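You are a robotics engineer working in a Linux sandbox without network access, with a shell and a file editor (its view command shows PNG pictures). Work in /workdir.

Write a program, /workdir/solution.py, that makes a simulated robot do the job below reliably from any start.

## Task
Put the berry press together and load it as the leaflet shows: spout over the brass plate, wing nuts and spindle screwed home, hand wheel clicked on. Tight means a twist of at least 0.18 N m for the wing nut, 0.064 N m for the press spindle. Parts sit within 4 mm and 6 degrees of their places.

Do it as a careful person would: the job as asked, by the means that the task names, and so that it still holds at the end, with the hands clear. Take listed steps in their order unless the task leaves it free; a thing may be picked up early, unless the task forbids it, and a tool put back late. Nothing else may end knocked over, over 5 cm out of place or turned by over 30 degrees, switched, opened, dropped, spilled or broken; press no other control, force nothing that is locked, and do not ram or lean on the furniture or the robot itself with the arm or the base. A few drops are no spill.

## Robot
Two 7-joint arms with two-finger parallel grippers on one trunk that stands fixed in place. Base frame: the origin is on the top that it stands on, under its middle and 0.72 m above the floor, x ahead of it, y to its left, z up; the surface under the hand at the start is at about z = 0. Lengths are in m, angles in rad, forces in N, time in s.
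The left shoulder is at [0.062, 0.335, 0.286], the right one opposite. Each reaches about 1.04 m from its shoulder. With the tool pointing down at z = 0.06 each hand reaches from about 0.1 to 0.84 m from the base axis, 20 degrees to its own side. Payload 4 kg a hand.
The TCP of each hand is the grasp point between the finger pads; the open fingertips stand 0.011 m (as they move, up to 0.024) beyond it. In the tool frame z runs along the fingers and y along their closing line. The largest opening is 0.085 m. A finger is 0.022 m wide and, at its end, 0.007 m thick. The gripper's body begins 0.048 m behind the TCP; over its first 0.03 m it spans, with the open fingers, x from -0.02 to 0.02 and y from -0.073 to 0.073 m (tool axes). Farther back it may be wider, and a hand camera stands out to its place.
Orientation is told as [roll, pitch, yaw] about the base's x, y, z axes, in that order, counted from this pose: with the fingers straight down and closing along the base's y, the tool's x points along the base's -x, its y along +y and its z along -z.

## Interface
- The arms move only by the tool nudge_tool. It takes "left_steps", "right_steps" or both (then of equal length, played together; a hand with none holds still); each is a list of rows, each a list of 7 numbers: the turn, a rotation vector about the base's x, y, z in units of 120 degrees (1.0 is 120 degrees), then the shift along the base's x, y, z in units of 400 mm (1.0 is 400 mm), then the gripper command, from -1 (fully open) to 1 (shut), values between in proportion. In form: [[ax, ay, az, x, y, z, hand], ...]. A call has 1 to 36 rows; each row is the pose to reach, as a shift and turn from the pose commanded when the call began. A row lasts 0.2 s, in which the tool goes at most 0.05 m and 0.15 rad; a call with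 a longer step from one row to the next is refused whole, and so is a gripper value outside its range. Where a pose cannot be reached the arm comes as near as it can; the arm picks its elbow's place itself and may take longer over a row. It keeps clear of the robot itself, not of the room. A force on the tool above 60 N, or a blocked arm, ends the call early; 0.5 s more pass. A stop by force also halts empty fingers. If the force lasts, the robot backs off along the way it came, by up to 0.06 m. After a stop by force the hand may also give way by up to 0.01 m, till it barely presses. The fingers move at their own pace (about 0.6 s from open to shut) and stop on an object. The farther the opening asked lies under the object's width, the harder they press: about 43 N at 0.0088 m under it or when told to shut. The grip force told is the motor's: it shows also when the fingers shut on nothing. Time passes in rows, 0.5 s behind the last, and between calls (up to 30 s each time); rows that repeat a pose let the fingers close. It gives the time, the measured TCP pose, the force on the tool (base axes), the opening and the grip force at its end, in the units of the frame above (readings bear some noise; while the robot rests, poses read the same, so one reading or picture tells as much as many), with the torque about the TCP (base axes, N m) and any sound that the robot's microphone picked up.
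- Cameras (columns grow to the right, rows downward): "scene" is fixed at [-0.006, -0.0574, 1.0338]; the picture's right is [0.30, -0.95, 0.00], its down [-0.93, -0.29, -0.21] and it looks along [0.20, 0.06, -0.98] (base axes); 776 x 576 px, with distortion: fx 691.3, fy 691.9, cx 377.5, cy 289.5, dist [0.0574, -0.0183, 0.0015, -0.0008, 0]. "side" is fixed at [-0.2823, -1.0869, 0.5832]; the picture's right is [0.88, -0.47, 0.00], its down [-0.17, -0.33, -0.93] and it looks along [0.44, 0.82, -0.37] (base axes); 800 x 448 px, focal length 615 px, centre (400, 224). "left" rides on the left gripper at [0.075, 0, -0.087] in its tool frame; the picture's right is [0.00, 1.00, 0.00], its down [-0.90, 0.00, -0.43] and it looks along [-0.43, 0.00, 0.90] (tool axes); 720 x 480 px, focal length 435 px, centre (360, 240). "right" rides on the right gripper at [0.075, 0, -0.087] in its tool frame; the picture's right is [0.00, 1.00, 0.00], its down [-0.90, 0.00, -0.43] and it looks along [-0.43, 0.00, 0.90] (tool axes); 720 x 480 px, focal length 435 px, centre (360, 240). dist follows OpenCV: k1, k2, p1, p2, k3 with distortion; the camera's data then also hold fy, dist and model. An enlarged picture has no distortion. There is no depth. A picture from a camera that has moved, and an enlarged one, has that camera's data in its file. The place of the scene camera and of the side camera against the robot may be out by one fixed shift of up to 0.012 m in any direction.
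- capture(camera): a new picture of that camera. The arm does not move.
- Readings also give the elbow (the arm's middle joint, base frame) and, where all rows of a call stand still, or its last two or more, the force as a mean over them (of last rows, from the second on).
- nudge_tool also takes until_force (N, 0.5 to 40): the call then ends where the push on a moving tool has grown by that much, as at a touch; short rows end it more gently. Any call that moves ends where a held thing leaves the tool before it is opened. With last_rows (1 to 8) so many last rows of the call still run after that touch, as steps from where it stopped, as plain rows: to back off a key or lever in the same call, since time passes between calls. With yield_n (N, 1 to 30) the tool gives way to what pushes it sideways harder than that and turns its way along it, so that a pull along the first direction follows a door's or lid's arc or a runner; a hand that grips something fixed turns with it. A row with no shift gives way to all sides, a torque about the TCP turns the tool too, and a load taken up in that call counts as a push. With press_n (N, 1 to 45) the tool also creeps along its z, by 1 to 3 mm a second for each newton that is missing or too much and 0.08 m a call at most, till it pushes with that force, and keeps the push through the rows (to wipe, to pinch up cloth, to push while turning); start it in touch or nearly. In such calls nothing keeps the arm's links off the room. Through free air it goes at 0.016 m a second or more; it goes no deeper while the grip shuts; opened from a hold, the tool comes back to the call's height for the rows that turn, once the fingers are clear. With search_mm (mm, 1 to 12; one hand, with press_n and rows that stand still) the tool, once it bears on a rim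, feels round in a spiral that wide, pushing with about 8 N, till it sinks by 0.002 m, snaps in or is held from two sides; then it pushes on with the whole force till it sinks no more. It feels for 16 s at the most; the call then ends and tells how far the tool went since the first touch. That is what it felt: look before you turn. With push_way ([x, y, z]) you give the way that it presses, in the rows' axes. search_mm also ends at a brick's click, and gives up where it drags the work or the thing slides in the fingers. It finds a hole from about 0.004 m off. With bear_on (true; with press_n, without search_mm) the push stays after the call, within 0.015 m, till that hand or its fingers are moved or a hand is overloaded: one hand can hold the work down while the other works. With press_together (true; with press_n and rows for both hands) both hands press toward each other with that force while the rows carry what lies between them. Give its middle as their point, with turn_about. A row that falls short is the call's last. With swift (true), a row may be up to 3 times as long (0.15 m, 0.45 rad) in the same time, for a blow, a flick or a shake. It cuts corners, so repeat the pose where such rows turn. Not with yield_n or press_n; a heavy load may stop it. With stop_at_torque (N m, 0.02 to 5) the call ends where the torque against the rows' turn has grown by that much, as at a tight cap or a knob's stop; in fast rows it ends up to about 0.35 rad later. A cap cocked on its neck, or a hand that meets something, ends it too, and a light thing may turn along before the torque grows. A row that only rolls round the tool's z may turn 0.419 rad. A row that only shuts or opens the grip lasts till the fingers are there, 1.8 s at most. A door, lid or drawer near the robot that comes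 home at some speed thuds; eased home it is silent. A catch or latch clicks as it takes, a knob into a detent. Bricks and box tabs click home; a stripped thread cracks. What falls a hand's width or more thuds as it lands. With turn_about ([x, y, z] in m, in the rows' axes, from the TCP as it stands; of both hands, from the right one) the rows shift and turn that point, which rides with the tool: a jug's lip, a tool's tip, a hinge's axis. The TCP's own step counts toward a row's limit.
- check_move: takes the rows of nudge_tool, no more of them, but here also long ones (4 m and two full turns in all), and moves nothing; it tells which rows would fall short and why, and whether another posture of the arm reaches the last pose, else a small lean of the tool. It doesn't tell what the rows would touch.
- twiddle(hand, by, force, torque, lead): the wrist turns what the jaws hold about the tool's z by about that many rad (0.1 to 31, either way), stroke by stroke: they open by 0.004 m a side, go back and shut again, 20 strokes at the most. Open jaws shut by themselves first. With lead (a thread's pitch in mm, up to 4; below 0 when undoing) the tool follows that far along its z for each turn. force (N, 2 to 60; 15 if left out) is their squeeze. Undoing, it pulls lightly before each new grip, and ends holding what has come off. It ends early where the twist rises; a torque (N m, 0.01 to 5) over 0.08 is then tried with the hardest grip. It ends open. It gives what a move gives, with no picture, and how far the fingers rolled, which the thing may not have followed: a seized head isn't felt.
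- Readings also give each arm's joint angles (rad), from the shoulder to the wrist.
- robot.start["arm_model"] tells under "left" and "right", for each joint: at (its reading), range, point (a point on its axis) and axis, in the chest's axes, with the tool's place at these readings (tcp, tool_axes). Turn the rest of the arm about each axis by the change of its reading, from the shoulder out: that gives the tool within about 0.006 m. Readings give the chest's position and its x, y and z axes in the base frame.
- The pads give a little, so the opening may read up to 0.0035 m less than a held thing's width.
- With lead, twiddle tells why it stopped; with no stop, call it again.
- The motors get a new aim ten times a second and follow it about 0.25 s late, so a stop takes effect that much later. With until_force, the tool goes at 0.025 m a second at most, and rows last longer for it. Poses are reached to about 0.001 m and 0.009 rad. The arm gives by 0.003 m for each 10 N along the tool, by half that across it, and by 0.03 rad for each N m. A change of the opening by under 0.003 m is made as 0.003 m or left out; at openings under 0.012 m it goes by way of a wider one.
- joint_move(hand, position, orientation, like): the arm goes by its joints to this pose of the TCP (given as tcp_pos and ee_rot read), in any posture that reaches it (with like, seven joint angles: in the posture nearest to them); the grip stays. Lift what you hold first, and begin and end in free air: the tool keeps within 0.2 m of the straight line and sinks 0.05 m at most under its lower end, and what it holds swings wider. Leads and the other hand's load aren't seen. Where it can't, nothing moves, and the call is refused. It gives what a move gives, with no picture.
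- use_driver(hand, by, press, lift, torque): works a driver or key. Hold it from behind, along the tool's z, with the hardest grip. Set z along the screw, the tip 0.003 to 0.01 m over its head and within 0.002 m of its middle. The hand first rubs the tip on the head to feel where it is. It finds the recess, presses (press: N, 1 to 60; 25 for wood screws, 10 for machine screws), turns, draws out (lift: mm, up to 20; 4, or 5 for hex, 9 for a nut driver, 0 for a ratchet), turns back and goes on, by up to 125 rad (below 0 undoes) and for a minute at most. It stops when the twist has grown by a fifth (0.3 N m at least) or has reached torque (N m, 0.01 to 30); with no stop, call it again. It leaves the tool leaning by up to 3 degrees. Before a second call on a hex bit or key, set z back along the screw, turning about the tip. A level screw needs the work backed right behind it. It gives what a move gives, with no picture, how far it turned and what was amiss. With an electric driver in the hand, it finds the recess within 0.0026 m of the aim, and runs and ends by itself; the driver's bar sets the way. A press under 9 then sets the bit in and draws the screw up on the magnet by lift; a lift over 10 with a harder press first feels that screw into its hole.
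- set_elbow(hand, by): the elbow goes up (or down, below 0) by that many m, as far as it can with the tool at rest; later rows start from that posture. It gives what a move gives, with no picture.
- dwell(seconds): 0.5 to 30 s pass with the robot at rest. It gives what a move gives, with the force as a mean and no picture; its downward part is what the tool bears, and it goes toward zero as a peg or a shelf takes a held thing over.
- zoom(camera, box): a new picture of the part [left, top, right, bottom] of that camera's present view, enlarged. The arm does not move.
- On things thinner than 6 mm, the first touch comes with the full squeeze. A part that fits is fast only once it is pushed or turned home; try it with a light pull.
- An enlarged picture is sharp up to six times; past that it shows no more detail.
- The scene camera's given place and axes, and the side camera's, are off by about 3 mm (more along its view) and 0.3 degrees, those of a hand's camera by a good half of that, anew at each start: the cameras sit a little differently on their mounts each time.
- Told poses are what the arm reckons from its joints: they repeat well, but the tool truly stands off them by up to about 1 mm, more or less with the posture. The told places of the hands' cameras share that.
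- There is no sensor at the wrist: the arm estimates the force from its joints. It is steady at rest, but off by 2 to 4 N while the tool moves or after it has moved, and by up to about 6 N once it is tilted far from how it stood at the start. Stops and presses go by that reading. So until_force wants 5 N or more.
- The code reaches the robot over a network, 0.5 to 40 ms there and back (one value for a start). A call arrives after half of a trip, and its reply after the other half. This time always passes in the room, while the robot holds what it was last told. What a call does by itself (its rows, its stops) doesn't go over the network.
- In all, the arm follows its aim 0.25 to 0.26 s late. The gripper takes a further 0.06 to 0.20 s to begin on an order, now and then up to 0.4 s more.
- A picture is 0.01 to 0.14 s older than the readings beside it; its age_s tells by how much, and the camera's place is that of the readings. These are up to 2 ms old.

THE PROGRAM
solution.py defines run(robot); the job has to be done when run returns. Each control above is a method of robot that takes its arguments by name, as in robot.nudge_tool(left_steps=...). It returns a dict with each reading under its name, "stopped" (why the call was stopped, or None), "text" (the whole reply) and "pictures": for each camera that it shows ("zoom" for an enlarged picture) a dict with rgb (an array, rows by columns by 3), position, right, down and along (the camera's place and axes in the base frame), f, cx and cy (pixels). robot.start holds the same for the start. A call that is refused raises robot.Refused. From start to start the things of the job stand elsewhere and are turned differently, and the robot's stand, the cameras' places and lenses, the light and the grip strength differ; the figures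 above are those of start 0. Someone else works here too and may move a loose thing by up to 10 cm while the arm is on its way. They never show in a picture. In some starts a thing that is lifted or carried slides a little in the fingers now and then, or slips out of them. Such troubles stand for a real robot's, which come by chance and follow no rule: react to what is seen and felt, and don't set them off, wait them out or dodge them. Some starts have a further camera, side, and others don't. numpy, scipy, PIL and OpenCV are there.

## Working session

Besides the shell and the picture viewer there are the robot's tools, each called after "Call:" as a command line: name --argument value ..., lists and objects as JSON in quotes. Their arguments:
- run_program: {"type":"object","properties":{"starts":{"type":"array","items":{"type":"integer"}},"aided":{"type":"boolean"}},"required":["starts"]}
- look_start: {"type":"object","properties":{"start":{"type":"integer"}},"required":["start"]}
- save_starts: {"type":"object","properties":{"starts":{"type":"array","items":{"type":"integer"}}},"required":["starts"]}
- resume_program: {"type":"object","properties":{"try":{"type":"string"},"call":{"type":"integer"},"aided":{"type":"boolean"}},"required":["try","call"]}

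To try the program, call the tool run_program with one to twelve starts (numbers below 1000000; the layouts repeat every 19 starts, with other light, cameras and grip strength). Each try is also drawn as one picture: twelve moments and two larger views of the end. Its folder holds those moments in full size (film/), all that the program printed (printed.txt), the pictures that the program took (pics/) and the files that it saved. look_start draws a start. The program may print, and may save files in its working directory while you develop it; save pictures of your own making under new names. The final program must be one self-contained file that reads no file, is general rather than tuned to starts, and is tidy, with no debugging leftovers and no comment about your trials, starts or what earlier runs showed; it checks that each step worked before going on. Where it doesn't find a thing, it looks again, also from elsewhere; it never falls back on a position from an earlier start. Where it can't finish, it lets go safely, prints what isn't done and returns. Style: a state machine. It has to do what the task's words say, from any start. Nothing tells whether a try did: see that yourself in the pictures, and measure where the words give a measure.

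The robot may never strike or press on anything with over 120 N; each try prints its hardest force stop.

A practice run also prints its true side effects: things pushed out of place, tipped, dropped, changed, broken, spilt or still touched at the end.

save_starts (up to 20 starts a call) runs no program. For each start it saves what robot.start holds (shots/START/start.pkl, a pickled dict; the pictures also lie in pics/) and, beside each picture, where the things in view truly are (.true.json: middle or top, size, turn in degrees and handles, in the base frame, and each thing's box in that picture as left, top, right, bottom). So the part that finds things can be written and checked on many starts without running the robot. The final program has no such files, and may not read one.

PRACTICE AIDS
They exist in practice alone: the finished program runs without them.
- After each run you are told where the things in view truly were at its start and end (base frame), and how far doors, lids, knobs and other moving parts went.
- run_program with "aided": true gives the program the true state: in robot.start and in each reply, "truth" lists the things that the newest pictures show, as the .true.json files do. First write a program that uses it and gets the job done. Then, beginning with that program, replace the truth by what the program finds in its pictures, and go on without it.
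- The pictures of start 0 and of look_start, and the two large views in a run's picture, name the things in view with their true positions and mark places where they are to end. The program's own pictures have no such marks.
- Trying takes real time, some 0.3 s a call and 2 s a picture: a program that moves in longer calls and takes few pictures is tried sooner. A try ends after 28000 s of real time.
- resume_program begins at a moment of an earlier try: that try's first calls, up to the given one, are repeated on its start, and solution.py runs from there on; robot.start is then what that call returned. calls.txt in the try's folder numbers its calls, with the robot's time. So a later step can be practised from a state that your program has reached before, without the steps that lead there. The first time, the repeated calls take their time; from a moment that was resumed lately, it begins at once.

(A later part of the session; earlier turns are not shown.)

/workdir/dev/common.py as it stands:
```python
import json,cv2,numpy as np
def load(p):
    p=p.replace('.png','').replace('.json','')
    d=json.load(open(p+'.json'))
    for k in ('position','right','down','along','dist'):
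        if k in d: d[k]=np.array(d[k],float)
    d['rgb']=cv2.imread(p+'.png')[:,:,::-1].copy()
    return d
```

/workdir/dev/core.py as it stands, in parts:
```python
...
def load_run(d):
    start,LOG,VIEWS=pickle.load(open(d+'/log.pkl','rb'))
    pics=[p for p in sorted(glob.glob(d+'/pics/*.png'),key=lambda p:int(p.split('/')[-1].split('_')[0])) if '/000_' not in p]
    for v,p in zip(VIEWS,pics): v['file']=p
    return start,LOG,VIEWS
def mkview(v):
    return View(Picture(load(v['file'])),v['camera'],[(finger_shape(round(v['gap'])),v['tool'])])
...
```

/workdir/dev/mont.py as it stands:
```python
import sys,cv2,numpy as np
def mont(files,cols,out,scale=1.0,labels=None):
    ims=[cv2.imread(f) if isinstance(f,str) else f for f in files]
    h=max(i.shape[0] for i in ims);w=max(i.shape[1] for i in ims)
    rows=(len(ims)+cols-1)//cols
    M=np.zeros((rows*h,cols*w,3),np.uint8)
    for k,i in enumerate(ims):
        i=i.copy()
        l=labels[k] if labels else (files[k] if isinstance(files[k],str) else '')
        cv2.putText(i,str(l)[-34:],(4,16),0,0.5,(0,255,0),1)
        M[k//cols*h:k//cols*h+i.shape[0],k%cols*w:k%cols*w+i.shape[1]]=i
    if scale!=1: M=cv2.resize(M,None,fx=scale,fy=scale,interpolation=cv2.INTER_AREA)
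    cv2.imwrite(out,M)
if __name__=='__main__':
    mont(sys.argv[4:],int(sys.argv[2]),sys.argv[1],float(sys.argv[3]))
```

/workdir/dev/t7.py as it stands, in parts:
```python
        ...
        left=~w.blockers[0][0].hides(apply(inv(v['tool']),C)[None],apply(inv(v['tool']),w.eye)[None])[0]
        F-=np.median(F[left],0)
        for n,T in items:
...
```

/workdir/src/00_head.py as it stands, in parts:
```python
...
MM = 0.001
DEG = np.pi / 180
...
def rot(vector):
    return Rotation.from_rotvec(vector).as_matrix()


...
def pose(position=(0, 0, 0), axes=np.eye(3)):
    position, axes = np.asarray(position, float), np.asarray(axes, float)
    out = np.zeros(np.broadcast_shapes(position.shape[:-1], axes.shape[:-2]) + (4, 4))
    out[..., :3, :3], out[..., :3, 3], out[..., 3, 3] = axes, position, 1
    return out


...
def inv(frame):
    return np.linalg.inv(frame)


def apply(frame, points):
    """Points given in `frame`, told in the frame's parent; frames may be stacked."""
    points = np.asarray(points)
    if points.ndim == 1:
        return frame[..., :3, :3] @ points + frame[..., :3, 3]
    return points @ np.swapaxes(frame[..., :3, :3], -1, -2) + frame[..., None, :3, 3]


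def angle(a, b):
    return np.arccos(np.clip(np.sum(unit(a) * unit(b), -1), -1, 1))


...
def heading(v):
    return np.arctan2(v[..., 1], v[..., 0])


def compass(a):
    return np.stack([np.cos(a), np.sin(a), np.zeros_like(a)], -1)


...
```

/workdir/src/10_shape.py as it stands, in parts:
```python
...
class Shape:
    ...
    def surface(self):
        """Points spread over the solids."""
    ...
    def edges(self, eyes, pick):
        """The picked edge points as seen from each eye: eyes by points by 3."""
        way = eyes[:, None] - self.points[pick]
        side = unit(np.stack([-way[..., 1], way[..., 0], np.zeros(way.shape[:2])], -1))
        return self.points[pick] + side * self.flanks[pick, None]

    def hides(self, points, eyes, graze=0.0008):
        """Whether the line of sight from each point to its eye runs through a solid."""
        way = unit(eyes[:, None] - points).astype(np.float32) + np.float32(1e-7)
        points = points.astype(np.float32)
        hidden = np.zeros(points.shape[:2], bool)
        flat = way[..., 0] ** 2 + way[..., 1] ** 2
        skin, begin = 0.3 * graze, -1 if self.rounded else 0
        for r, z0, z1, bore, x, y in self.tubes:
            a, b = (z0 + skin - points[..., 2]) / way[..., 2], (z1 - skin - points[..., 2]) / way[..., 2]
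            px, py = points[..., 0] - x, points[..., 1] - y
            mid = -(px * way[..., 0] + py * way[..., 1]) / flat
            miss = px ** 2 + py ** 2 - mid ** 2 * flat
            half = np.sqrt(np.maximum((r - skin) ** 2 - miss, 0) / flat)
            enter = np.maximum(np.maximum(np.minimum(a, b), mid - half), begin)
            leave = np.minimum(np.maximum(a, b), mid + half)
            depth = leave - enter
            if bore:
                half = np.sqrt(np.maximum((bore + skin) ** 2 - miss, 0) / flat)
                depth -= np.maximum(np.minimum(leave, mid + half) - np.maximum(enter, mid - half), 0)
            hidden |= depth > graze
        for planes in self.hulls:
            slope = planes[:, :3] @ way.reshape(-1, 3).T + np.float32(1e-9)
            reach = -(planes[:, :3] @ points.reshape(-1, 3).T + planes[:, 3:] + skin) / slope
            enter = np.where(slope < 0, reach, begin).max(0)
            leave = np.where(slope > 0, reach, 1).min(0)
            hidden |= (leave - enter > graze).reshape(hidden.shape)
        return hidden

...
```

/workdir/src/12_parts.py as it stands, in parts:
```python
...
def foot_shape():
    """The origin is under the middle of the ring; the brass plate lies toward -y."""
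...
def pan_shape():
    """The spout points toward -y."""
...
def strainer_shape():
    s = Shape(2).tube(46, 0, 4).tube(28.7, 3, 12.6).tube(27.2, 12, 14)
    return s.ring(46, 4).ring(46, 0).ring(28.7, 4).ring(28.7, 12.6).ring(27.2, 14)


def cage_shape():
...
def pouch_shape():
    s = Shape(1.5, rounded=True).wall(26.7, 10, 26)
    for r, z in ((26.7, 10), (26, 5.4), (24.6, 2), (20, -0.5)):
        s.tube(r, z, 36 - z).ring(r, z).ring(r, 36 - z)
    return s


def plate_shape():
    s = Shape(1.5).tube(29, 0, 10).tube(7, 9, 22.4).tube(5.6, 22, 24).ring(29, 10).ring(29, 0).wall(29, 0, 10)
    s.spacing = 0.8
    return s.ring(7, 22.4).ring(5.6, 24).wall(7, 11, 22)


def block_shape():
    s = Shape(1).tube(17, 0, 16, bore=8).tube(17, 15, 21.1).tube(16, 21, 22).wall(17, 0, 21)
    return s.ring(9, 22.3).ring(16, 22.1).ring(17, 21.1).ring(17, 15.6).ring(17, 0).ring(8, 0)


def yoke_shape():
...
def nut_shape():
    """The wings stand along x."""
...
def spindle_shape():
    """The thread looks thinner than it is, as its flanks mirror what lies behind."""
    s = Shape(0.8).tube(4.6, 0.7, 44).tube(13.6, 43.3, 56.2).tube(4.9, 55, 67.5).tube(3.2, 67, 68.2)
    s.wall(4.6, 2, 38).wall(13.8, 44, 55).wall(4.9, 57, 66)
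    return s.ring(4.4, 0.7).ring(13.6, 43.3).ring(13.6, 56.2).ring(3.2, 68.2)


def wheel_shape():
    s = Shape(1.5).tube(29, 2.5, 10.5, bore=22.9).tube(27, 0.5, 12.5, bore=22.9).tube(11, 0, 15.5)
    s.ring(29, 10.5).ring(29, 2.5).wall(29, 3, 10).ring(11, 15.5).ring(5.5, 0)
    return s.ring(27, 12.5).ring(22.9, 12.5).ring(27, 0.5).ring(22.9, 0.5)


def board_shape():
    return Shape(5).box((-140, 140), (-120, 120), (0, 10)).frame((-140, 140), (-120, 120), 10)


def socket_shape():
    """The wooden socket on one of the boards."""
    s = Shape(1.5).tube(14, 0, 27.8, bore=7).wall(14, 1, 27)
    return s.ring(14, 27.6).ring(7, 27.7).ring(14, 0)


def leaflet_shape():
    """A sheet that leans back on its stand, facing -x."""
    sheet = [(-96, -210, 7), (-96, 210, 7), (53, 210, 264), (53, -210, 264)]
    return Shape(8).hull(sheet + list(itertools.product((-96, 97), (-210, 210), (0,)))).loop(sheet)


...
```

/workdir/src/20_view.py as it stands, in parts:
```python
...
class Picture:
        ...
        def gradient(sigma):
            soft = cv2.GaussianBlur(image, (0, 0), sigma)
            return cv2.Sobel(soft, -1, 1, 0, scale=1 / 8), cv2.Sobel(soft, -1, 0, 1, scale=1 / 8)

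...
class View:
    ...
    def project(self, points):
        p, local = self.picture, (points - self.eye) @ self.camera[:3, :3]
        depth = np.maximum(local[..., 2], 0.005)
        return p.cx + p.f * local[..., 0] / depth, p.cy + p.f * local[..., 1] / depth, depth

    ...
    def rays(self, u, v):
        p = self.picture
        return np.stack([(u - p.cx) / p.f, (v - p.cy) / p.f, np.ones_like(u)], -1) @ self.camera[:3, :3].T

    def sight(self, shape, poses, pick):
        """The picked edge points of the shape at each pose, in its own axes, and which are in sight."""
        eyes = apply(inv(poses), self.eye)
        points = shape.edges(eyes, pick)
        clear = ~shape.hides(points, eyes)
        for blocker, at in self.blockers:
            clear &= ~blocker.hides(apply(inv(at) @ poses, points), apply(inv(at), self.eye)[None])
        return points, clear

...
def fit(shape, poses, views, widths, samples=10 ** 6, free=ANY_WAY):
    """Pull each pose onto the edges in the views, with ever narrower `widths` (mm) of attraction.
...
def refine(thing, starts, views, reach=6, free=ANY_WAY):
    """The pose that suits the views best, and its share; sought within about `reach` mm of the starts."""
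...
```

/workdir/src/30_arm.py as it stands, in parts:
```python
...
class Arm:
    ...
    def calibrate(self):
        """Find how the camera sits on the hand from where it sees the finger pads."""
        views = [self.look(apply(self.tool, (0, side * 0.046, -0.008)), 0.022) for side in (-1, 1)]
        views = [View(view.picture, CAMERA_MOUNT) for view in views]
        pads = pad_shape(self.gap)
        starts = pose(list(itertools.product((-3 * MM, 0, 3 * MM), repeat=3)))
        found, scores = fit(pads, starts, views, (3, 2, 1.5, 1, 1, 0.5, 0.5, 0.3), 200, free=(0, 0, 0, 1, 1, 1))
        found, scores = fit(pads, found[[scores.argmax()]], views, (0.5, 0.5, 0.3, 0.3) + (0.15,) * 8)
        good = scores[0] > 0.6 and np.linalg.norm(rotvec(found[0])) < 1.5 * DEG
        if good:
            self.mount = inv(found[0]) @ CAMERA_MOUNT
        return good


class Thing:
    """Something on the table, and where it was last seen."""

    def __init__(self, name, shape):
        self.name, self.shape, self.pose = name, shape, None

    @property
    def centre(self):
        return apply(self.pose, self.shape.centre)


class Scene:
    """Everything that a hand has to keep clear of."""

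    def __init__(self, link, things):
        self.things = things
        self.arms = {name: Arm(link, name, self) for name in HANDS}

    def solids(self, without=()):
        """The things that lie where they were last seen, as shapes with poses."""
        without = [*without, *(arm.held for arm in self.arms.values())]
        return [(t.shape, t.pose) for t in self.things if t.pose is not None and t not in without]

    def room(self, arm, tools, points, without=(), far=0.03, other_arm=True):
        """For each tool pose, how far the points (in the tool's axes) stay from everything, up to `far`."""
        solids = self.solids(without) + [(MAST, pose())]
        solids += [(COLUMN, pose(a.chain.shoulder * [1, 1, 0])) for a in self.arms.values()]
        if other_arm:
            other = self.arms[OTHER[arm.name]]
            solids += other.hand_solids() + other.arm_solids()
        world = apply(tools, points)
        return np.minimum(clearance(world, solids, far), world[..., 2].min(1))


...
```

View /workdir/view/a.png

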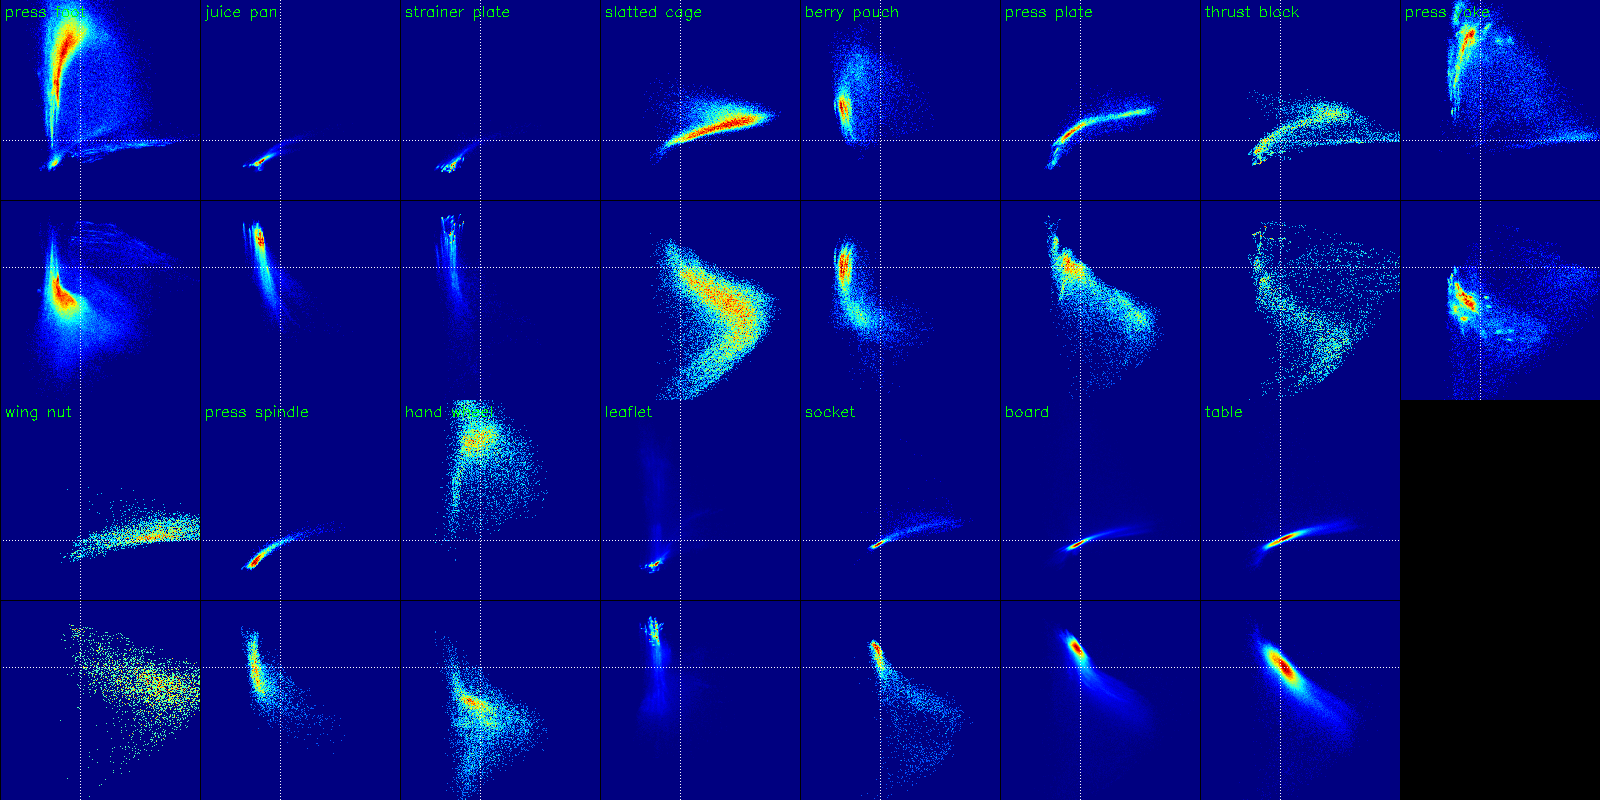

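```bash
cd /workdir && python - <<'EOF'
s=open('src/30_arm.py').read()
a=s.index('class Thing:');b=s.index('class Scene:')
s=s[:a]+s[b:]
s=s.replace('''free=(0, 0, 0, 1, 1, 1))
        found, scores = fit(pads, found[[scores.argmax()]],''','''SHIFT_ONLY)
        found, scores = fit(pads, found[:1],''')
open('src/30_arm.py','w').write(s)
EOF
cat > src/14_things.py <<'EOF'
# ----------------------------------------------------------------------------
# The things of the job
# ----------------------------------------------------------------------------

# A tint weighs how much redder, yellower and lighter than the table a pixel is, less a threshold.
RED, PINK, BRASS = (2.5, 0, 0, 0.75), (2.5, -3, 0, 0.8), (-5, 2.5, 1.2, 0.5)
WHITE, STEEL = (-8, -4, 0, 1.7), (-6, -3, -1.8, 0.9)
BROWN, DARK, PALE = (12, -2.6, 0, 0.4), (2, 0, -1.6, 0.6), (-4, 3.5, 4, 0)


class Thing:
    """Something on the table, how it looks, and where it was last seen.

    It looks the same after a turn by `period` degrees about its axis (0: after any turn).
    `grain` is the size in mm of the detail that would only mislead the search for its edges.
    """

    def __init__(self, name, shape, tint, period=0, tilts=(0,), grain=0.3, by_hue=False, least_share=0.42):
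        self.name, self.shape, self.tint, self.period, self.tilts = name, shape, np.array(tint), period, tilts
        self.grain, self.by_hue, self.least_share = grain, by_hue, least_share
        self.pose = None

    @property
    def centre(self):
        return apply(self.pose, self.shape.centre)

    def guesses(self, about, spread, count, tumbled=False):
        """Poses in which it might lie with its middle near the point."""
        random = np.random.default_rng(1)
        tilts = random.choice([*self.tilts, 45, 75, 90, 90, 105, 150, 170, 180] if tumbled else self.tilts, count)
        yaws = np.linspace(0, 2 * np.pi, count, endpoint=False)
        axes = rot(compass(random.uniform(0, 2 * np.pi, count)) * tilts[:, None] * DEG) @ rot(np.outer(yaws, Z))
        return pose(about + random.normal(0, 1, (count, 3)) * spread - axes @ self.shape.centre, axes)


EOF
cat > src/22_survey.py <<'EOF'
class Survey:
    """Views from high up, in which things are sought by their colour first and then by their edges."""

    CELL = 0.004
    GRID = np.stack(np.meshgrid(np.arange(0, 0.8, CELL), np.arange(-0.66, 0.66, CELL), 0.018, indexing="ij"), -1)[:, :, 0]

    def __init__(self, views):
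        self.views, self.colours, self.open = views, [], []
        for view in views:
            red, green, blue = cv2.split(np.log(cv2.GaussianBlur(view.picture.rgb.astype(np.float32), (0, 0), 0.8) + 10))
            colour = np.dstack([red - green, green - blue, (red + green) / 2])
            unhidden = np.pad(~view.covered(view.blockers)[1:-1, 1:-1], 1)
            table = self._pixels(view, self.GRID[25:140, 30:-30])
            self.colours.append(colour - np.median(colour[table][unhidden[table]], axis=0))
            self.open.append(unhidden.astype(np.float32))

    @staticmethod
    def _pixels(view, points):
        u, v, _ = view.project(points)
        return (np.clip(v + 0.5, 0, view.picture.height - 1).astype(int),
                np.clip(u + 0.5, 0, view.picture.width - 1).astype(int))

    def explain(self, thing):
        """Make the pixels of a thing that was found count for less in the search for others."""
        for view, weights in zip(self.views, self.open):
            weights[view.covered([(thing.shape, thing.pose)]) & (weights > 0)] = 0.15

    def _likeness(self, maps, points):
        """For each point, how well the views agree that it has the colour, from -1 to 1."""
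        total, count = 0, 0.3
        for view, likeness, weights in zip(self.views, maps, self.open):
            pixels = self._pixels(view, points)
            seen = weights[pixels] > 0
            total, count = total + (2 * likeness[pixels] - 1) * seen, count + seen
        return total / count

    def candidates(self, thing, tumbled=False):
        """Poses at which the thing may lie, each with its merit, the likeliest first."""
        shape, found = thing.shape, []
        maps = [np.clip(colour @ thing.tint[:3] - thing.tint[3], 0, 1) * weights
                for colour, weights in zip(self.colours, self.open)]
        plan = np.maximum(self._likeness(maps, self.GRID), -0.7)
        plan[plan == 0] = -0.7
        size = 0.4 * shape.radius / self.CELL
        blobs = cv2.GaussianBlur(plan + 0.7, (0, 0), size) - 0.9 * cv2.GaussianBlur(plan + 0.7, (0, 0), 2 * size)
        peaks = (blobs >= cv2.dilate(blobs, np.ones((5, 5), np.uint8))) & (blobs > 0.2 * blobs.max())
        skin = shape.surface[::len(shape.surface) // 50 + 1]
        for spot in self.GRID[peaks][np.argsort(-blobs[peaks])[:4]]:
            poses = thing.guesses(spot, 0.15 * shape.radius, 1500, tumbled)
            poses[:, 2, 3] += 0.005 - apply(poses, shape.corners)[..., 2].min(1)
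            poses = poses[np.argsort(-self._likeness(maps, apply(poses, skin)).mean(1))[:60]]
            views = [view for view, weights in zip(self.views, self.open) if weights[self._pixels(view, spot)]]
            views = sorted(views, key=lambda view: np.linalg.norm(view.eye - spot))[:4]
            if views:
                reach = max(5, 0.1 * shape.radius / MM)
                poses, _ = fit(shape, poses, views, np.geomspace(reach, 3, 4), 60, (0, 0, 1, 1, 1, 0))
                best, share = refine(thing, poses, views)
                like=self._likeness(maps, apply(best, skin)).mean()
                found.append((share * (1.3 + like), best, share, like))
        return sorted(found, key=lambda entry: -entry[0])


EOF
python - <<'EOF'
s=open('/workdir/src/20_view.py').read()
s=s.replace('''    def sight(self, shape, poses, pick):''','''    def covered(self, solids):
        """The pixels that show the solids, or nearly."""
        rows, cols = self.picture.height, self.picture.width
        v, u = np.mgrid[1:rows:3, 1:cols:3].astype(float)
        mask = np.zeros(u.shape, np.uint8)
        for shape, at in solids:
            us, vs, _ = self.project(apply(at, shape.corners))
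            box = (u > us.min()) & (u < us.max()) & (v > vs.min()) & (v < vs.max())
            beyond = apply(inv(at), self.eye + 2 * self.rays(u[box], v[box]))
            mask[box] |= shape.hides(beyond[None], apply(inv(at), self.eye)[None])[0]
        return cv2.resize(cv2.dilate(mask, None), (cols, rows), interpolation=cv2.INTER_NEAREST) > 0

    def sight(self, shape, poses, pick):''')
open('/workdir/src/20_view.py','w').write(s)
EOF
cat > dev/t8.py <<'EOF'
from core import *
def things(): return [Thing('berry press leaflet',leaflet_shape(),WHITE,360),Thing('press foot',foot_shape(),RED,360),Thing('press yoke',yoke_shape(),RED,180,(0,0,10)),Thing('hand wheel',wheel_shape(),RED,0,(0,15)),
 Thing('berry pouch',pouch_shape(),PINK,0,(0,20),.8,True),Thing('juice pan',pan_shape(),WHITE,360),Thing('strainer plate',strainer_shape(),WHITE,0,(0,10)),Thing('slatted cage',cage_shape(),DARK,0,(0,12),.5),
 Thing('press plate',plate_shape(),BROWN,0,(0,12)),Thing('thrust block',block_shape(),DARK,0,(0,15,30)),Thing('press spindle',spindle_shape(),STEEL,0,(0,68,79,79,90,100),.7,True),
 Thing('wing nut',nut_shape(),BRASS,180,(0,0,25,50,90,122)),Thing('wing nut',nut_shape(),BRASS,180,(0,0,25,50,90,122)),Thing('socket',socket_shape(),DARK),Thing('board',board_shape(),PALE,180),Thing('board',board_shape(),PALE,180)]
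out={}
for d in sys.argv[1:]:
    st,L,V=load_run(d);sv=Survey([mkview(v) for v in V if v['tag']=='survey'])
    tr=st['truth'];rb=[t for t in tr if 'right berry' in t['name']][0]
    tr.append(dict(name='socket',centre=apply(pose([*rb['centre'][:2],0],rot(Z*(rb['yaw']+90)*DEG)),(.075,-.075,.024)),yaw=0))
    for th in things():
        t0=time.time();c=sv.candidates(th);th.pose=c[0][1];sv.explain(th)
        t=min([t for t in tr if th.name in t['name']],key=lambda t:np.linalg.norm(t['centre']-th.centre));e=(th.centre-t['centre'])/MM
        false=[x for x in c if min(np.linalg.norm(t['centre']-apply(x[1],th.shape.centre)) for t in tr if th.name in t['name'])>.03]
        dy=(heading(th.pose[:3,0])/DEG-t['yaw']-(90 if th.name in('board','berry press leaflet') else 0)+th.period/2)%th.period-th.period/2 if th.period else 0
        dt=angle(th.pose[:3,2],Z)/DEG-t.get('tilt',0)
        out.setdefault(th.name,[]).append((d[-7:],c[0][0],c[0][2],false[0][0] if false else 0,e,dt,dy,time.time()-t0))
for n,r in out.items():
    print(f"{n:20s} merit {min(x[1] for x in r):.2f}-{max(x[1] for x in r):.2f} share {min(x[2] for x in r):.2f} false {max(x[3] for x in r):.2f} t {np.mean([x[7] for x in r]):.1f}")
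    for x in r:
        if np.abs(x[4][:2]).max()>4 or abs(x[5])>10 or abs(x[6])>8: print('    BAD',x[0],round(x[1],2),x[4].round(0),round(x[5]),round(x[6]))
EOF
cd dev && time python t8.py ../runs/006_* ../runs/007_*
```

```text
berry press leaflet  merit 1.17-1.71 share 0.76 false 0.83 t 0.5
    BAD start35 1.34 [10. -8.  2.] 6 0
press foot           merit 0.64-1.06 share 0.50 false 0.14 t 1.4
press yoke           merit 0.90-1.25 share 0.60 false 0.49 t 1.5
hand wheel           merit 0.22-1.36 share 0.14 false 0.36 t 1.5
    BAD _start0 0.22 [-150. -345.   -3.] 29 0
    BAD _start7 0.3 [ -16. -705.   11.] 38 0
berry pouch          merit 0.37-1.05 share 0.21 false 0.51 t 4.0
    BAD _start0 0.4 [124. 235. -15.] 4 0
    BAD _start7 0.37 [119. 242. -19.] 47 0
    BAD start20 0.43 [ 64. 184. -13.] 42 0
    BAD start24 0.51 [194.  77. -19.] 61 0
    BAD start25 1.05 [ 0.  0. -1.] 12 0
    BAD start29 1.01 [-0.  1. -2.] 19 0
    BAD start30 0.51 [438. 101.  -4.] 42 0
    BAD start32 0.42 [283. 276.  -4.] 51 0
    BAD start35 0.4 [217. 124.  -4.] 45 0
    BAD start37 0.4 [464. 316.  17.] 20 0
juice pan            merit 0.31-1.27 share 0.18 false 0.52 t 1.4
    BAD _start7 0.31 [ 213. -122.   14.] 2 -56
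strainer plate       merit 0.94-1.35 share 0.56 false 0.37 t 1.3
slatted cage         merit 0.19-0.52 share 0.13 false 0.52 t 1.4
    BAD _start0 0.2 [ 113. -335.  -13.] 7 0
    BAD _start7 0.29 [ 202. -342.  -14.] 5 0
    BAD start20 0.36 [  58. -390.   -9.] 3 0
    BAD start24 0.28 [ 165. -341.   -4.] 22 0
    BAD start25 0.52 [ -123. -1068.    32.] 17 0
    BAD start29 0.23 [57. 21. 12.] 16 0
    BAD start30 0.29 [ 144. -370.   -6.] 8 0
    BAD start32 0.19 [ 199. -474.   -8.] -1 0
    BAD start35 0.31 [ 142. -401.  -31.] 1 0
    BAD start37 0.42 [ -115. -1089.    18.] -2 0
press plate          merit 0.32-1.17 share 0.16 false 1.16 t 1.4
    BAD _start0 0.98 [316. 548.  13.] 22 0
    BAD _start7 1.16 [144. 776.  -2.] 22 0
    BAD start20 0.66 [-183. -306.   19.] 48 0
    BAD start24 0.32 [128.  66.   6.] 40 0
    BAD start25 0.32 [ 84. 397.  -8.] 28 0
    BAD start29 0.38 [141.  81.  10.] 52 0
    BAD start30 0.34 [ 146. -173.  -13.] 22 0
    BAD start35 0.36 [102.  34.  -0.] 50 0
thrust block         merit 0.44-0.74 share 0.21 false 0.60 t 1.2
    BAD _start0 0.57 [81. 69. -3.] 59 0
    BAD _start7 0.44 [140.  99.   0.] -3 0
    BAD start20 0.47 [287.   9.   3.] 13 0
    BAD start24 0.49 [ 158. -165.    9.] 75 0
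    BAD start25 0.5 [184.  97.  11.] 74 0
    BAD start29 0.52 [ 153. -120.    8.] 80 0
    BAD start30 0.6 [171. 293. -14.] 68 0
    BAD start32 0.47 [166.  40.   3.] 61 0
    BAD start37 0.44 [ -5. 170.   6.] 58 0
press spindle        merit 0.32-0.88 share 0.17 false 0.56 t 2.6
    BAD _start7 0.38 [-529.  136.   26.] -22 0
    BAD start20 0.38 [-302.  316.   12.] 23 0
    BAD start24 0.43 [123. 523.  11.] 9 0
    BAD start25 0.53 [187. 131.   9.] -19 0
    BAD start30 0.56 [250.  89.  18.] -70 0
    BAD start32 0.46 [-511.  316.   -4.] 40 0
    BAD start35 0.43 [-455.  335.   -6.] 35 0
    BAD start37 0.32 [-338.  126.   -9.] -22 0
wing nut             merit 0.37-0.80 share 0.25 false 0.80 t 1.3
    BAD _start0 0.47 [-0. -0. -1.] 13 -3
    BAD _start7 0.57 [-2. -0. -2.] 13 0
    BAD start20 0.65 [385. 461.  16.] 94 62
    BAD start24 0.7 [202. 181.  33.] 15 17
    BAD start25 0.8 [345. 251.  19.] 47 17
    BAD start25 0.41 [346. 251.  18.] 47 17
    BAD start29 0.37 [252. 302.  27.] -18 -82
    BAD start30 0.53 [287.  15.  10.] 57 84
    BAD start32 0.44 [-1.  0.  4.] -84 -8
    BAD start32 0.43 [-1.  1. -4.] 8 8
    BAD start35 0.59 [248.  44. -22.] 104 14
    BAD start37 0.68 [269. 490.  20.] 93 7
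socket               merit 0.42-0.85 share 0.26 false 0.85 t 1.1
    BAD _start0 0.67 [ 20. 153.  -7.] 85 0
    BAD _start7 0.69 [-66. 267. -13.] 83 0
    BAD start20 0.63 [ 79. -73.   2.] 4 0
    BAD start24 0.46 [-101.  -48.    1.] 72 0
    BAD start25 0.61 [10. 32. -9.] 98 0
    BAD start29 0.68 [-101.   -8.   -9.] 98 0
    BAD start30 0.42 [-31. 316. -10.] 91 0
    BAD start32 0.66 [-48.  19.  -8.] 102 0
    BAD start35 0.85 [-88. -26. -14.] 75 0
    BAD start37 0.59 [-106.  374.   -3.] 73 0
board                merit 0.61-1.30 share 0.34 false 1.11 t 1.1
    BAD _start7 1.11 [ 149. -574.  -17.] 3 -90
    BAD _start7 1.11 [ 149. -574.  -17.] 3 -90
    BAD start30 0.9 [ 305. -239.   -8.] 2 -90
    BAD start30 0.9 [ 305. -239.   -8.] 2 -90
    BAD start35 0.61 [262. 235. -15.] 11 -5
    BAD start35 0.61 [262. 235. -15.] 11 -5
    BAD start37 1.08 [ 285. -186.   14.] 4 89
    BAD start37 1.08 [ 285. -186.   14.] 4 89
real	4m3.697s
user	4m2.024s
sys	0m1.699s
```

```bash
cd /workdir && sed -i 's/np.where(slope > 0, reach, 1).min(0)/np.where(slope > 0, reach, 9).min(0)/' src/10_shape.py && cd dev && cat > par.sh <<'EOF'
#!/bin/bash
# par.sh script dirs... : run on two halves
s=$1; shift; a=("$@"); n=$(( (${#a[@]}+1)/2 ))
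export OMP_NUM_THREADS=1 OPENBLAS_NUM_THREADS=1
python $s "${a[@]:0:$n}" > /tmp/p0 2>&1 &
python $s "${a[@]:$n}" > /tmp/p1 2>&1; wait; cat /tmp/p0 /tmp/p1
EOF
chmod +x par.sh; time ./par.sh t8.py ../runs/006_* ../runs/007_*
```

```text
berry press leaflet  merit 1.17-1.64 share 0.83 false 0.83 t 0.8
press foot           merit 0.74-1.04 share 0.49 false 0.14 t 1.2
press yoke           merit 1.03-1.29 share 0.60 false 0.23 t 1.4
hand wheel           merit 1.09-1.30 share 0.59 false 0.24 t 0.6
berry pouch          merit 1.16-1.43 share 0.57 false 0.00 t 0.9
    BAD start20 1.17 [-0. -2. -1.] 12 0
juice pan            merit 0.36-1.20 share 0.30 false 0.58 t 1.0
    BAD _start7 0.36 [-152.  -70.  -25.] 14 -44
    BAD start20 1.12 [-1. -4. -1.] 0 14
strainer plate       merit 0.31-1.44 share 0.27 false 0.46 t 0.8
    BAD _start7 0.31 [-133. -650.   10.] 8 0
slatted cage         merit 0.37-0.66 share 0.29 false 0.66 t 0.8
    BAD _start0 0.37 [-165. -278.  -13.] 48 0
    BAD start20 0.45 [ 548. -295.   43.] 17 0
    BAD start24 0.66 [ 551. -125.   23.] 10 0
    BAD start25 0.53 [ -186. -1062.     4.] 37 0
press plate          merit 0.56-0.85 share 0.35 false 0.85 t 0.8
    BAD start20 0.58 [-39. 789.  52.] 7 0
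    BAD start24 0.85 [ 11. 693.  52.] 0 0
    BAD start25 0.56 [ 45. 672.  63.] 8 0
thrust block         merit 0.60-0.99 share 0.49 false 0.99 t 1.0
    BAD _start7 0.99 [-136.  175.   -7.] 28 0
    BAD start20 0.84 [577. 726.  -1.] 66 0
    BAD start25 0.6 [502. 580.  18.] 75 0
press spindle        merit 0.34-1.44 share 0.20 false 1.44 t 2.2
    BAD _start7 0.34 [-594.  180.  -11.] 4 0
    BAD start20 0.77 [-246.  624.  -31.] 15 0
    BAD start25 1.44 [-435.  648.   12.] -39 0
wing nut             merit 0.45-0.67 share 0.33 false 0.52 t 1.0
    BAD _start0 0.52 [-280.   49.    9.] 89 -14
    BAD _start0 0.45 [-0. -0. -1.] 13 -3
    BAD _start7 0.56 [-2. -0. -2.] 13 0
socket               merit 0.42-0.89 share 0.30 false 0.89 t 0.9
    BAD _start0 0.46 [-293.  779.  -16.] 59 0
    BAD _start7 0.76 [-230.   42.   -7.] 13 0
    BAD start20 0.89 [367. 872. -16.] 58 0
    BAD start24 0.42 [-324.   62.  -36.] 61 0
    BAD start25 0.53 [-326.  645.  -18.] 59 0
board                merit 0.65-1.26 share 0.42 false 0.98 t 0.6
    BAD _start0 0.72 [-261. -184.   14.] 6 6
    BAD _start7 0.98 [ 149. -574.  -17.] 3 -90
    BAD start20 0.65 [362. 312.   9.] 7 0
    BAD start25 0.7 [-294.  277.   27.] 18 -33
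berry press leaflet  merit 1.21-1.70 share 0.73 false 0.78 t 0.4
    BAD start37 1.21 [ 2. -7. 18.] 0 0
press foot           merit 0.85-1.16 share 0.55 false 0.13 t 1.5
press yoke           merit 0.90-1.25 share 0.64 false 0.24 t 1.4
hand wheel           merit 1.06-1.36 share 0.58 false 0.26 t 0.7
berry pouch          merit 1.10-1.32 share 0.55 false 0.00 t 0.8
    BAD start29 1.1 [-0.  1. -2.] 19 0
    BAD start30 1.19 [-1. -0. -3.] 15 0
juice pan            merit 0.99-1.19 share 0.60 false 0.53 t 1.1
    BAD start30 0.99 [-2. -1. -2.] 1 12
    BAD start37 1.02 [2. 1. 1.] 0 -13
strainer plate       merit 1.17-1.44 share 0.56 false 0.61 t 0.8
slatted cage         merit 0.36-0.70 share 0.20 false 0.49 t 1.1
    BAD start29 0.36 [-47. -12. -32.] 20 0
    BAD start37 0.44 [ -115. -1089.    17.] -2 0
press plate          merit 0.84-1.14 share 0.52 false 0.81 t 1.0
thrust block         merit 0.47-0.92 share 0.28 false 0.92 t 1.1
    BAD start32 0.92 [-189. 1105.    5.] 85 0
    BAD start35 0.86 [ 521. -108.    5.] 70 0
    BAD start37 0.47 [-115.  648.  -14.] 57 0
press spindle        merit 0.33-0.90 share 0.16 false 0.53 t 2.1
    BAD start30 0.48 [-408.  654.  -18.] 7 0
    BAD start32 0.53 [-408.  646.    6.] 15 0
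    BAD start35 0.33 [-453.  324.  -26.] -24 0
    BAD start37 0.5 [ 367. -480.   -5.] 3 0
wing nut             merit 0.39-0.74 share 0.25 false 0.42 t 1.0
    BAD start29 0.49 [-0.  1. -2.] -10 -7
    BAD start32 0.43 [-1.  0.  4.] -84 -8
    BAD start32 0.42 [-1.  1. -4.] 8 8
    BAD start35 0.51 [ 0.  1. -1.] 17 -2
socket               merit 0.46-1.55 share 0.29 false 1.55 t 1.0
    BAD start29 0.46 [-341.  746.  -39.] 78 0
    BAD start30 0.67 [-290.   98.  -14.] 62 0
    BAD start32 0.48 [-195.  -59.   -6.] 33 0
    BAD start35 1.55 [325. -86.  -8.] 72 0
    BAD start37 0.55 [-259.  698.    5.] 19 0
board                merit 0.40-1.35 share 0.35 false 1.35 t 0.8
    BAD start29 0.4 [ 20.  93. -20.] 4 90
    BAD start30 0.6 [-316.  156.  -27.] 7 10
    BAD start32 1.35 [320. 537.  -0.] 5 2
    BAD start35 0.65 [-17.   1.  -2.] 0 0
real	1m24.763s
user	2m30.767s
sys	0m1.023s
```

```bash
cd /workdir/dev && cat > t9.py <<'EOF'
from core import *
ims=[];lab=[]
for d in sys.argv[1:]:
    st,L,V=load_run(d);sv=Survey([mkview(v) for v in V if v['tag']=='survey'])
    G=np.stack(np.meshgrid(np.arange(-.1,.9,.004),np.arange(-.9,.9,.004),.018,indexing='ij'),-1)[::-1,::-1,0]
    S=np.array([np.where(w[sv._pixels(v,G)][...,None]>0,v.picture.rgb[sv._pixels(v,G)],np.nan) for v,w in zip(sv.views,sv.open)])
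    ims.append(np.nan_to_num(np.nanmean(S,0))[...,::-1].astype(np.uint8));lab.append(d)
    for n,t in(('dark',DARK),('steel',STEEL),('pale',PALE)):
        maps=[np.clip(c@np.array(t[:3])-t[3],0,1)*w for c,w in zip(sv.colours,sv.open)]
        ims.append(cv2.applyColorMap(((sv._likeness(maps,G)+1)*127).astype(np.uint8),cv2.COLORMAP_JET));lab.append(n)
mont(ims,4,'/workdir/view/a.png',labels=lab)
EOF
python t9.py ../runs/007_start{20,25,35,37} 2>/dev/null
```

```text
(no output)
```

View /workdir/view/a.png

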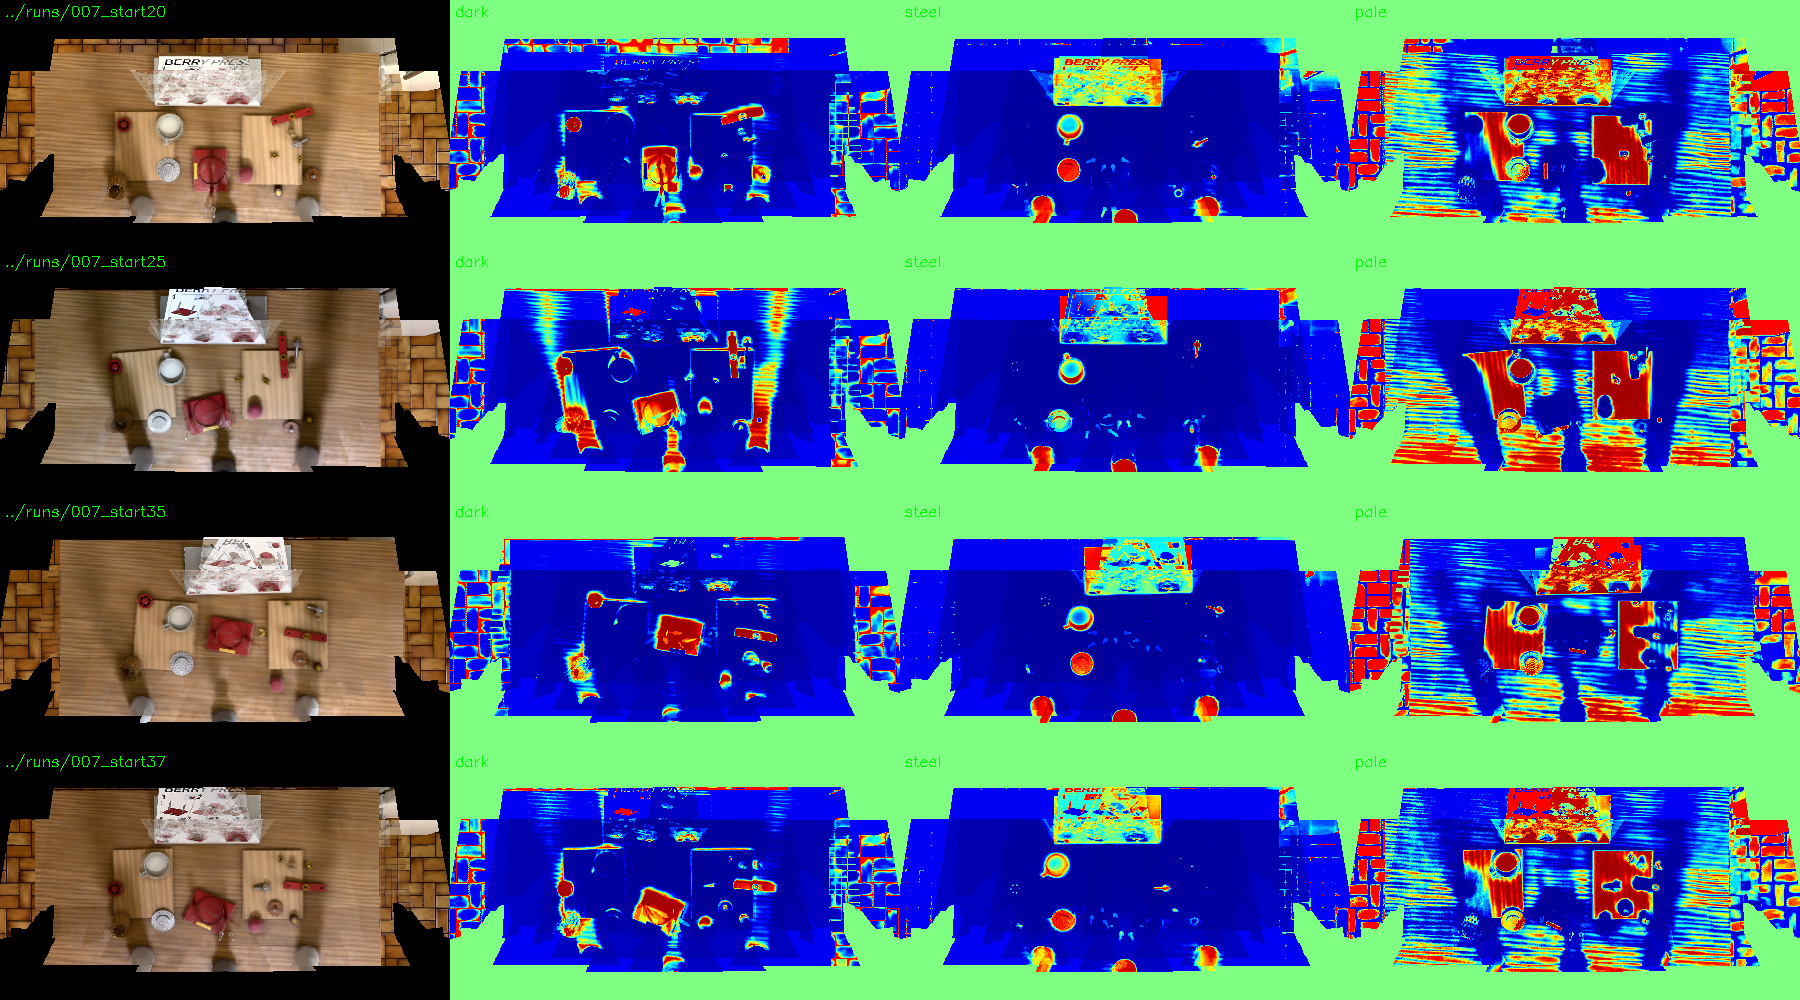

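```bash
cd /workdir && cat > src/22_survey.py <<'EOF'
class Survey:
    """Views from high up, in which things are sought by their tint first and then by their edges."""

    CELL = 0.004
    GRID = np.stack(np.meshgrid(np.arange(0, 0.8, CELL), np.arange(-0.8, 0.8, CELL), 0.018, indexing="ij"), -1)[:, :, 0]

    def __init__(self, views):
        self.views, self.looks, self.weights = views, [], []
        self.table = np.ones(self.GRID.shape[:2], bool)
        for view in views:
            red, green, blue = cv2.split(np.log(cv2.GaussianBlur(view.picture.rgb.astype(np.float32), (0, 0), 0.8) + 10))
            light = (red + green) / 2
            gy, gx = np.gradient(cv2.GaussianBlur(light, (0, 0), 1))
            xx, xy, yy = (cv2.GaussianBlur(v, (0, 0), 4) for v in (gx * gx, gx * gy, gy * gy))
            busy = 10 * np.sqrt(np.abs((xx + yy) / 2 - np.hypot((xx - yy) / 2, xy)))
            colour = np.dstack([red - green, green - blue, light])
            unhidden = np.pad(~view.covered(view.blockers)[1:-1, 1:-1], 1)
            middle = self._pixels(view, self.GRID[25:140, 65:-65])
            colour -= np.median(colour[middle][unhidden[middle]], axis=0)
            self.looks.append(np.dstack([colour, busy, (xx - yy) / (xx + yy + 1e-6)]))
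            self.weights.append(unhidden.astype(np.float32))

    @staticmethod
    def _pixels(view, points):
        u, v, _ = view.project(points)
        return (np.clip(v + 0.5, 0, view.picture.height - 1).astype(int),
                np.clip(u + 0.5, 0, view.picture.width - 1).astype(int))

    def explain(self, thing):
        """Make the pixels of a thing that was found count for less in the search for others."""
        for view, weights in zip(self.views, self.weights):
            weights[view.covered([(thing.shape, thing.pose)]) & (weights > 0)] = 0.15

    def _likeness(self, maps, points):
        """For each point, how well the views agree that it has the tint, from -1 to 1."""
        total, count = 0, 0.5
        for view, likeness, weights in zip(self.views, maps, self.weights):
            pixels = self._pixels(view, points)
            seen = weights[pixels] > 0
            total, count = total + (2 * likeness[pixels] - 1) * seen, count + seen
        return (total - 0.35) / count

    def candidates(self, thing, tumbled=False):
        """Poses at which the thing may lie, each with its merit, the likeliest first."""
        shape, found = thing.shape, []
        maps = [np.clip(look @ thing.tint[:-1] - thing.tint[-1], 0, 1) * weights
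                for look, weights in zip(self.looks, self.weights)]
        plan = np.maximum(self._likeness(maps, self.GRID) + 0.7, 0)
        size = 0.4 * shape.radius / self.CELL
        blobs = (cv2.GaussianBlur(plan, (0, 0), size) - 0.9 * cv2.GaussianBlur(plan, (0, 0), 2 * size)) * self.table
        peaks = (blobs >= cv2.dilate(blobs, np.ones((5, 5), np.uint8))) & (blobs > 0.2 * blobs.max())
        skin = shape.surface[::len(shape.surface) // 50 + 1]
        for spot in self.GRID[peaks][np.argsort(-blobs[peaks])[:5]]:
            views = [view for view, weights in zip(self.views, self.weights) if weights[self._pixels(view, spot)]]
            views = sorted(views, key=lambda view: np.linalg.norm(view.eye - spot))[:4]
            if not views:
                continue
            poses = thing.guesses(spot, 0.15 * shape.radius, 1500, tumbled)
            poses[:, 2, 3] += 0.005 - thing.lowest(poses)
            poses = poses[np.argsort(-self._likeness(maps, apply(poses, skin)).mean(1))[:160:2]]
            poses, _ = fit(shape, poses, views, np.geomspace(max(5, 0.1 * shape.radius / MM), 3, 4), 60, ON_TABLE)
            best, share = refine(thing, poses, views)
            afloat = max(0, abs(thing.lowest(best) - 0.005) - 0.008) / 0.015
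            like = self._likeness(maps, apply(best, skin)).mean()
            found.append((share * (1.3 + like) * len(views) / (len(views) + 1) / (1 + afloat), best, share, like))
        return sorted(found, key=lambda entry: -entry[0])


EOF
python - <<'EOF'
s=open('/workdir/src/14_things.py').read()
s=s.replace('''    def guesses(''','''    def lowest(self, poses):
        return apply(poses, self.shape.corners)[..., 2].min(-1)

    def guesses(''')
open('/workdir/src/14_things.py','w').write(s)
s=open('/workdir/dev/t7.py').read()
s=s.replace("F-=np.median(F[left],0)","F=Survey([w]).looks[0][vv.round().astype(int),u.round().astype(int)]")
s=s[:s.index('ims=[]')]+'''
from scipy.optimize import minimize
rng=np.random.default_rng(0)
B=np.vstack([rng.choice(S['table'],15000),rng.choice(S['board'],10000)])
for n,F in S.items():
    if n=='table':continue
    N=rng.choice(S['table'],15000) if n=='board' else B;F=rng.choice(F,5000);k=1 if n=='board' else 6
    w=minimize(lambda w:np.logaddexp(0,-(F@w[:5]-w[5])).mean()+k*np.logaddexp(0,N@w[:5]-w[5]).mean()+2e-4*(w[:5]**2).sum(),np.zeros(6)).x
    w=w/4;w[5]-=.5
    print(f'{n:15s}',w.round(1),np.clip(F@w[:5]-w[5],0,1).mean().round(2),np.clip(N@w[:5]-w[5],0,1).mean().round(3),np.percentile(F[:,3],[20,50,80]),np.percentile(F[:,4],[20,50,80]))
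'''
open('/workdir/dev/t7.py','w').write(s)
EOF
cd dev && python t7.py
```

```text
press foot      [ 2.7 -0.6  0.4  1.1  0.   0.5] 0.85 0.005 [0.067 0.142 0.284] [-0.595  0.037  0.611]
juice pan       [-7.1 -2.  -1.   0.2  0.   0.7] 0.91 0.01 [0.037 0.101 0.183] [-0.718 -0.053  0.565]
strainer plate  [-4.1 -3.3 -0.4  1.1  0.   1. ] 0.94 0.007 [0.178 0.274 0.405] [-0.471 -0.012  0.247]
slatted cage    [ 0.1  1.2 -0.2  2.3  0.2  0.9] 0.76 0.03 [0.282 0.399 0.58 ] [-0.267  0.093  0.44 ]
berry pouch     [ 2.1 -3.4 -0.9 -0.5  0.1  0.5] 0.93 0.005 [0.116 0.192 0.311] [-0.617 -0.263  0.253]
press plate     [ 4.3 -1.   0.   2.   0.   0.4] 0.63 0.028 [0.194 0.301 0.495] [-0.52  -0.124  0.311]
thrust block    [-2.2  0.3 -0.7  2.9 -0.   0.9] 0.8 0.024 [0.408 0.521 0.674] [-0.502 -0.056  0.353]
press yoke      [ 3.4  0.5  0.6  1.2 -0.   0.9] 0.93 0.005 [0.094 0.32  0.772] [-0.71  -0.163  0.349]
wing nut        [-0.4  2.3  1.4  2.7  0.1  1.3] 0.93 0.006 [0.461 0.659 1.02 ] [-0.23   0.006  0.192]
press spindle   [-4.8 -1.3 -1.4  1.7 -0.1  0.8] 0.89 0.012 [0.291 0.445 0.635] [-0.49  -0.163  0.19 ]
hand wheel      [3.1 0.  0.4 0.8 0.2 0.9] 0.95 0.003 [0.318 0.488 0.73 ] [-0.414  0.016  0.492]
leaflet         [-0.7 -5.5 -0.2  1.  -0.1  0.8] 0.87 0.016 [0.039 0.155 0.368] [-0.767 -0.319  0.216]
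socket          [-0.2  2.1  0.9  3.   0.1  1.1] 0.83 0.018 [0.412 0.761 1.273] [-0.325  0.015  0.364]
board           [ 0.1  1.1  1.3  1.   0.6 -0.4] 0.83 0.151 [0.018 0.045 0.139] [-0.089  0.802  0.933]
```

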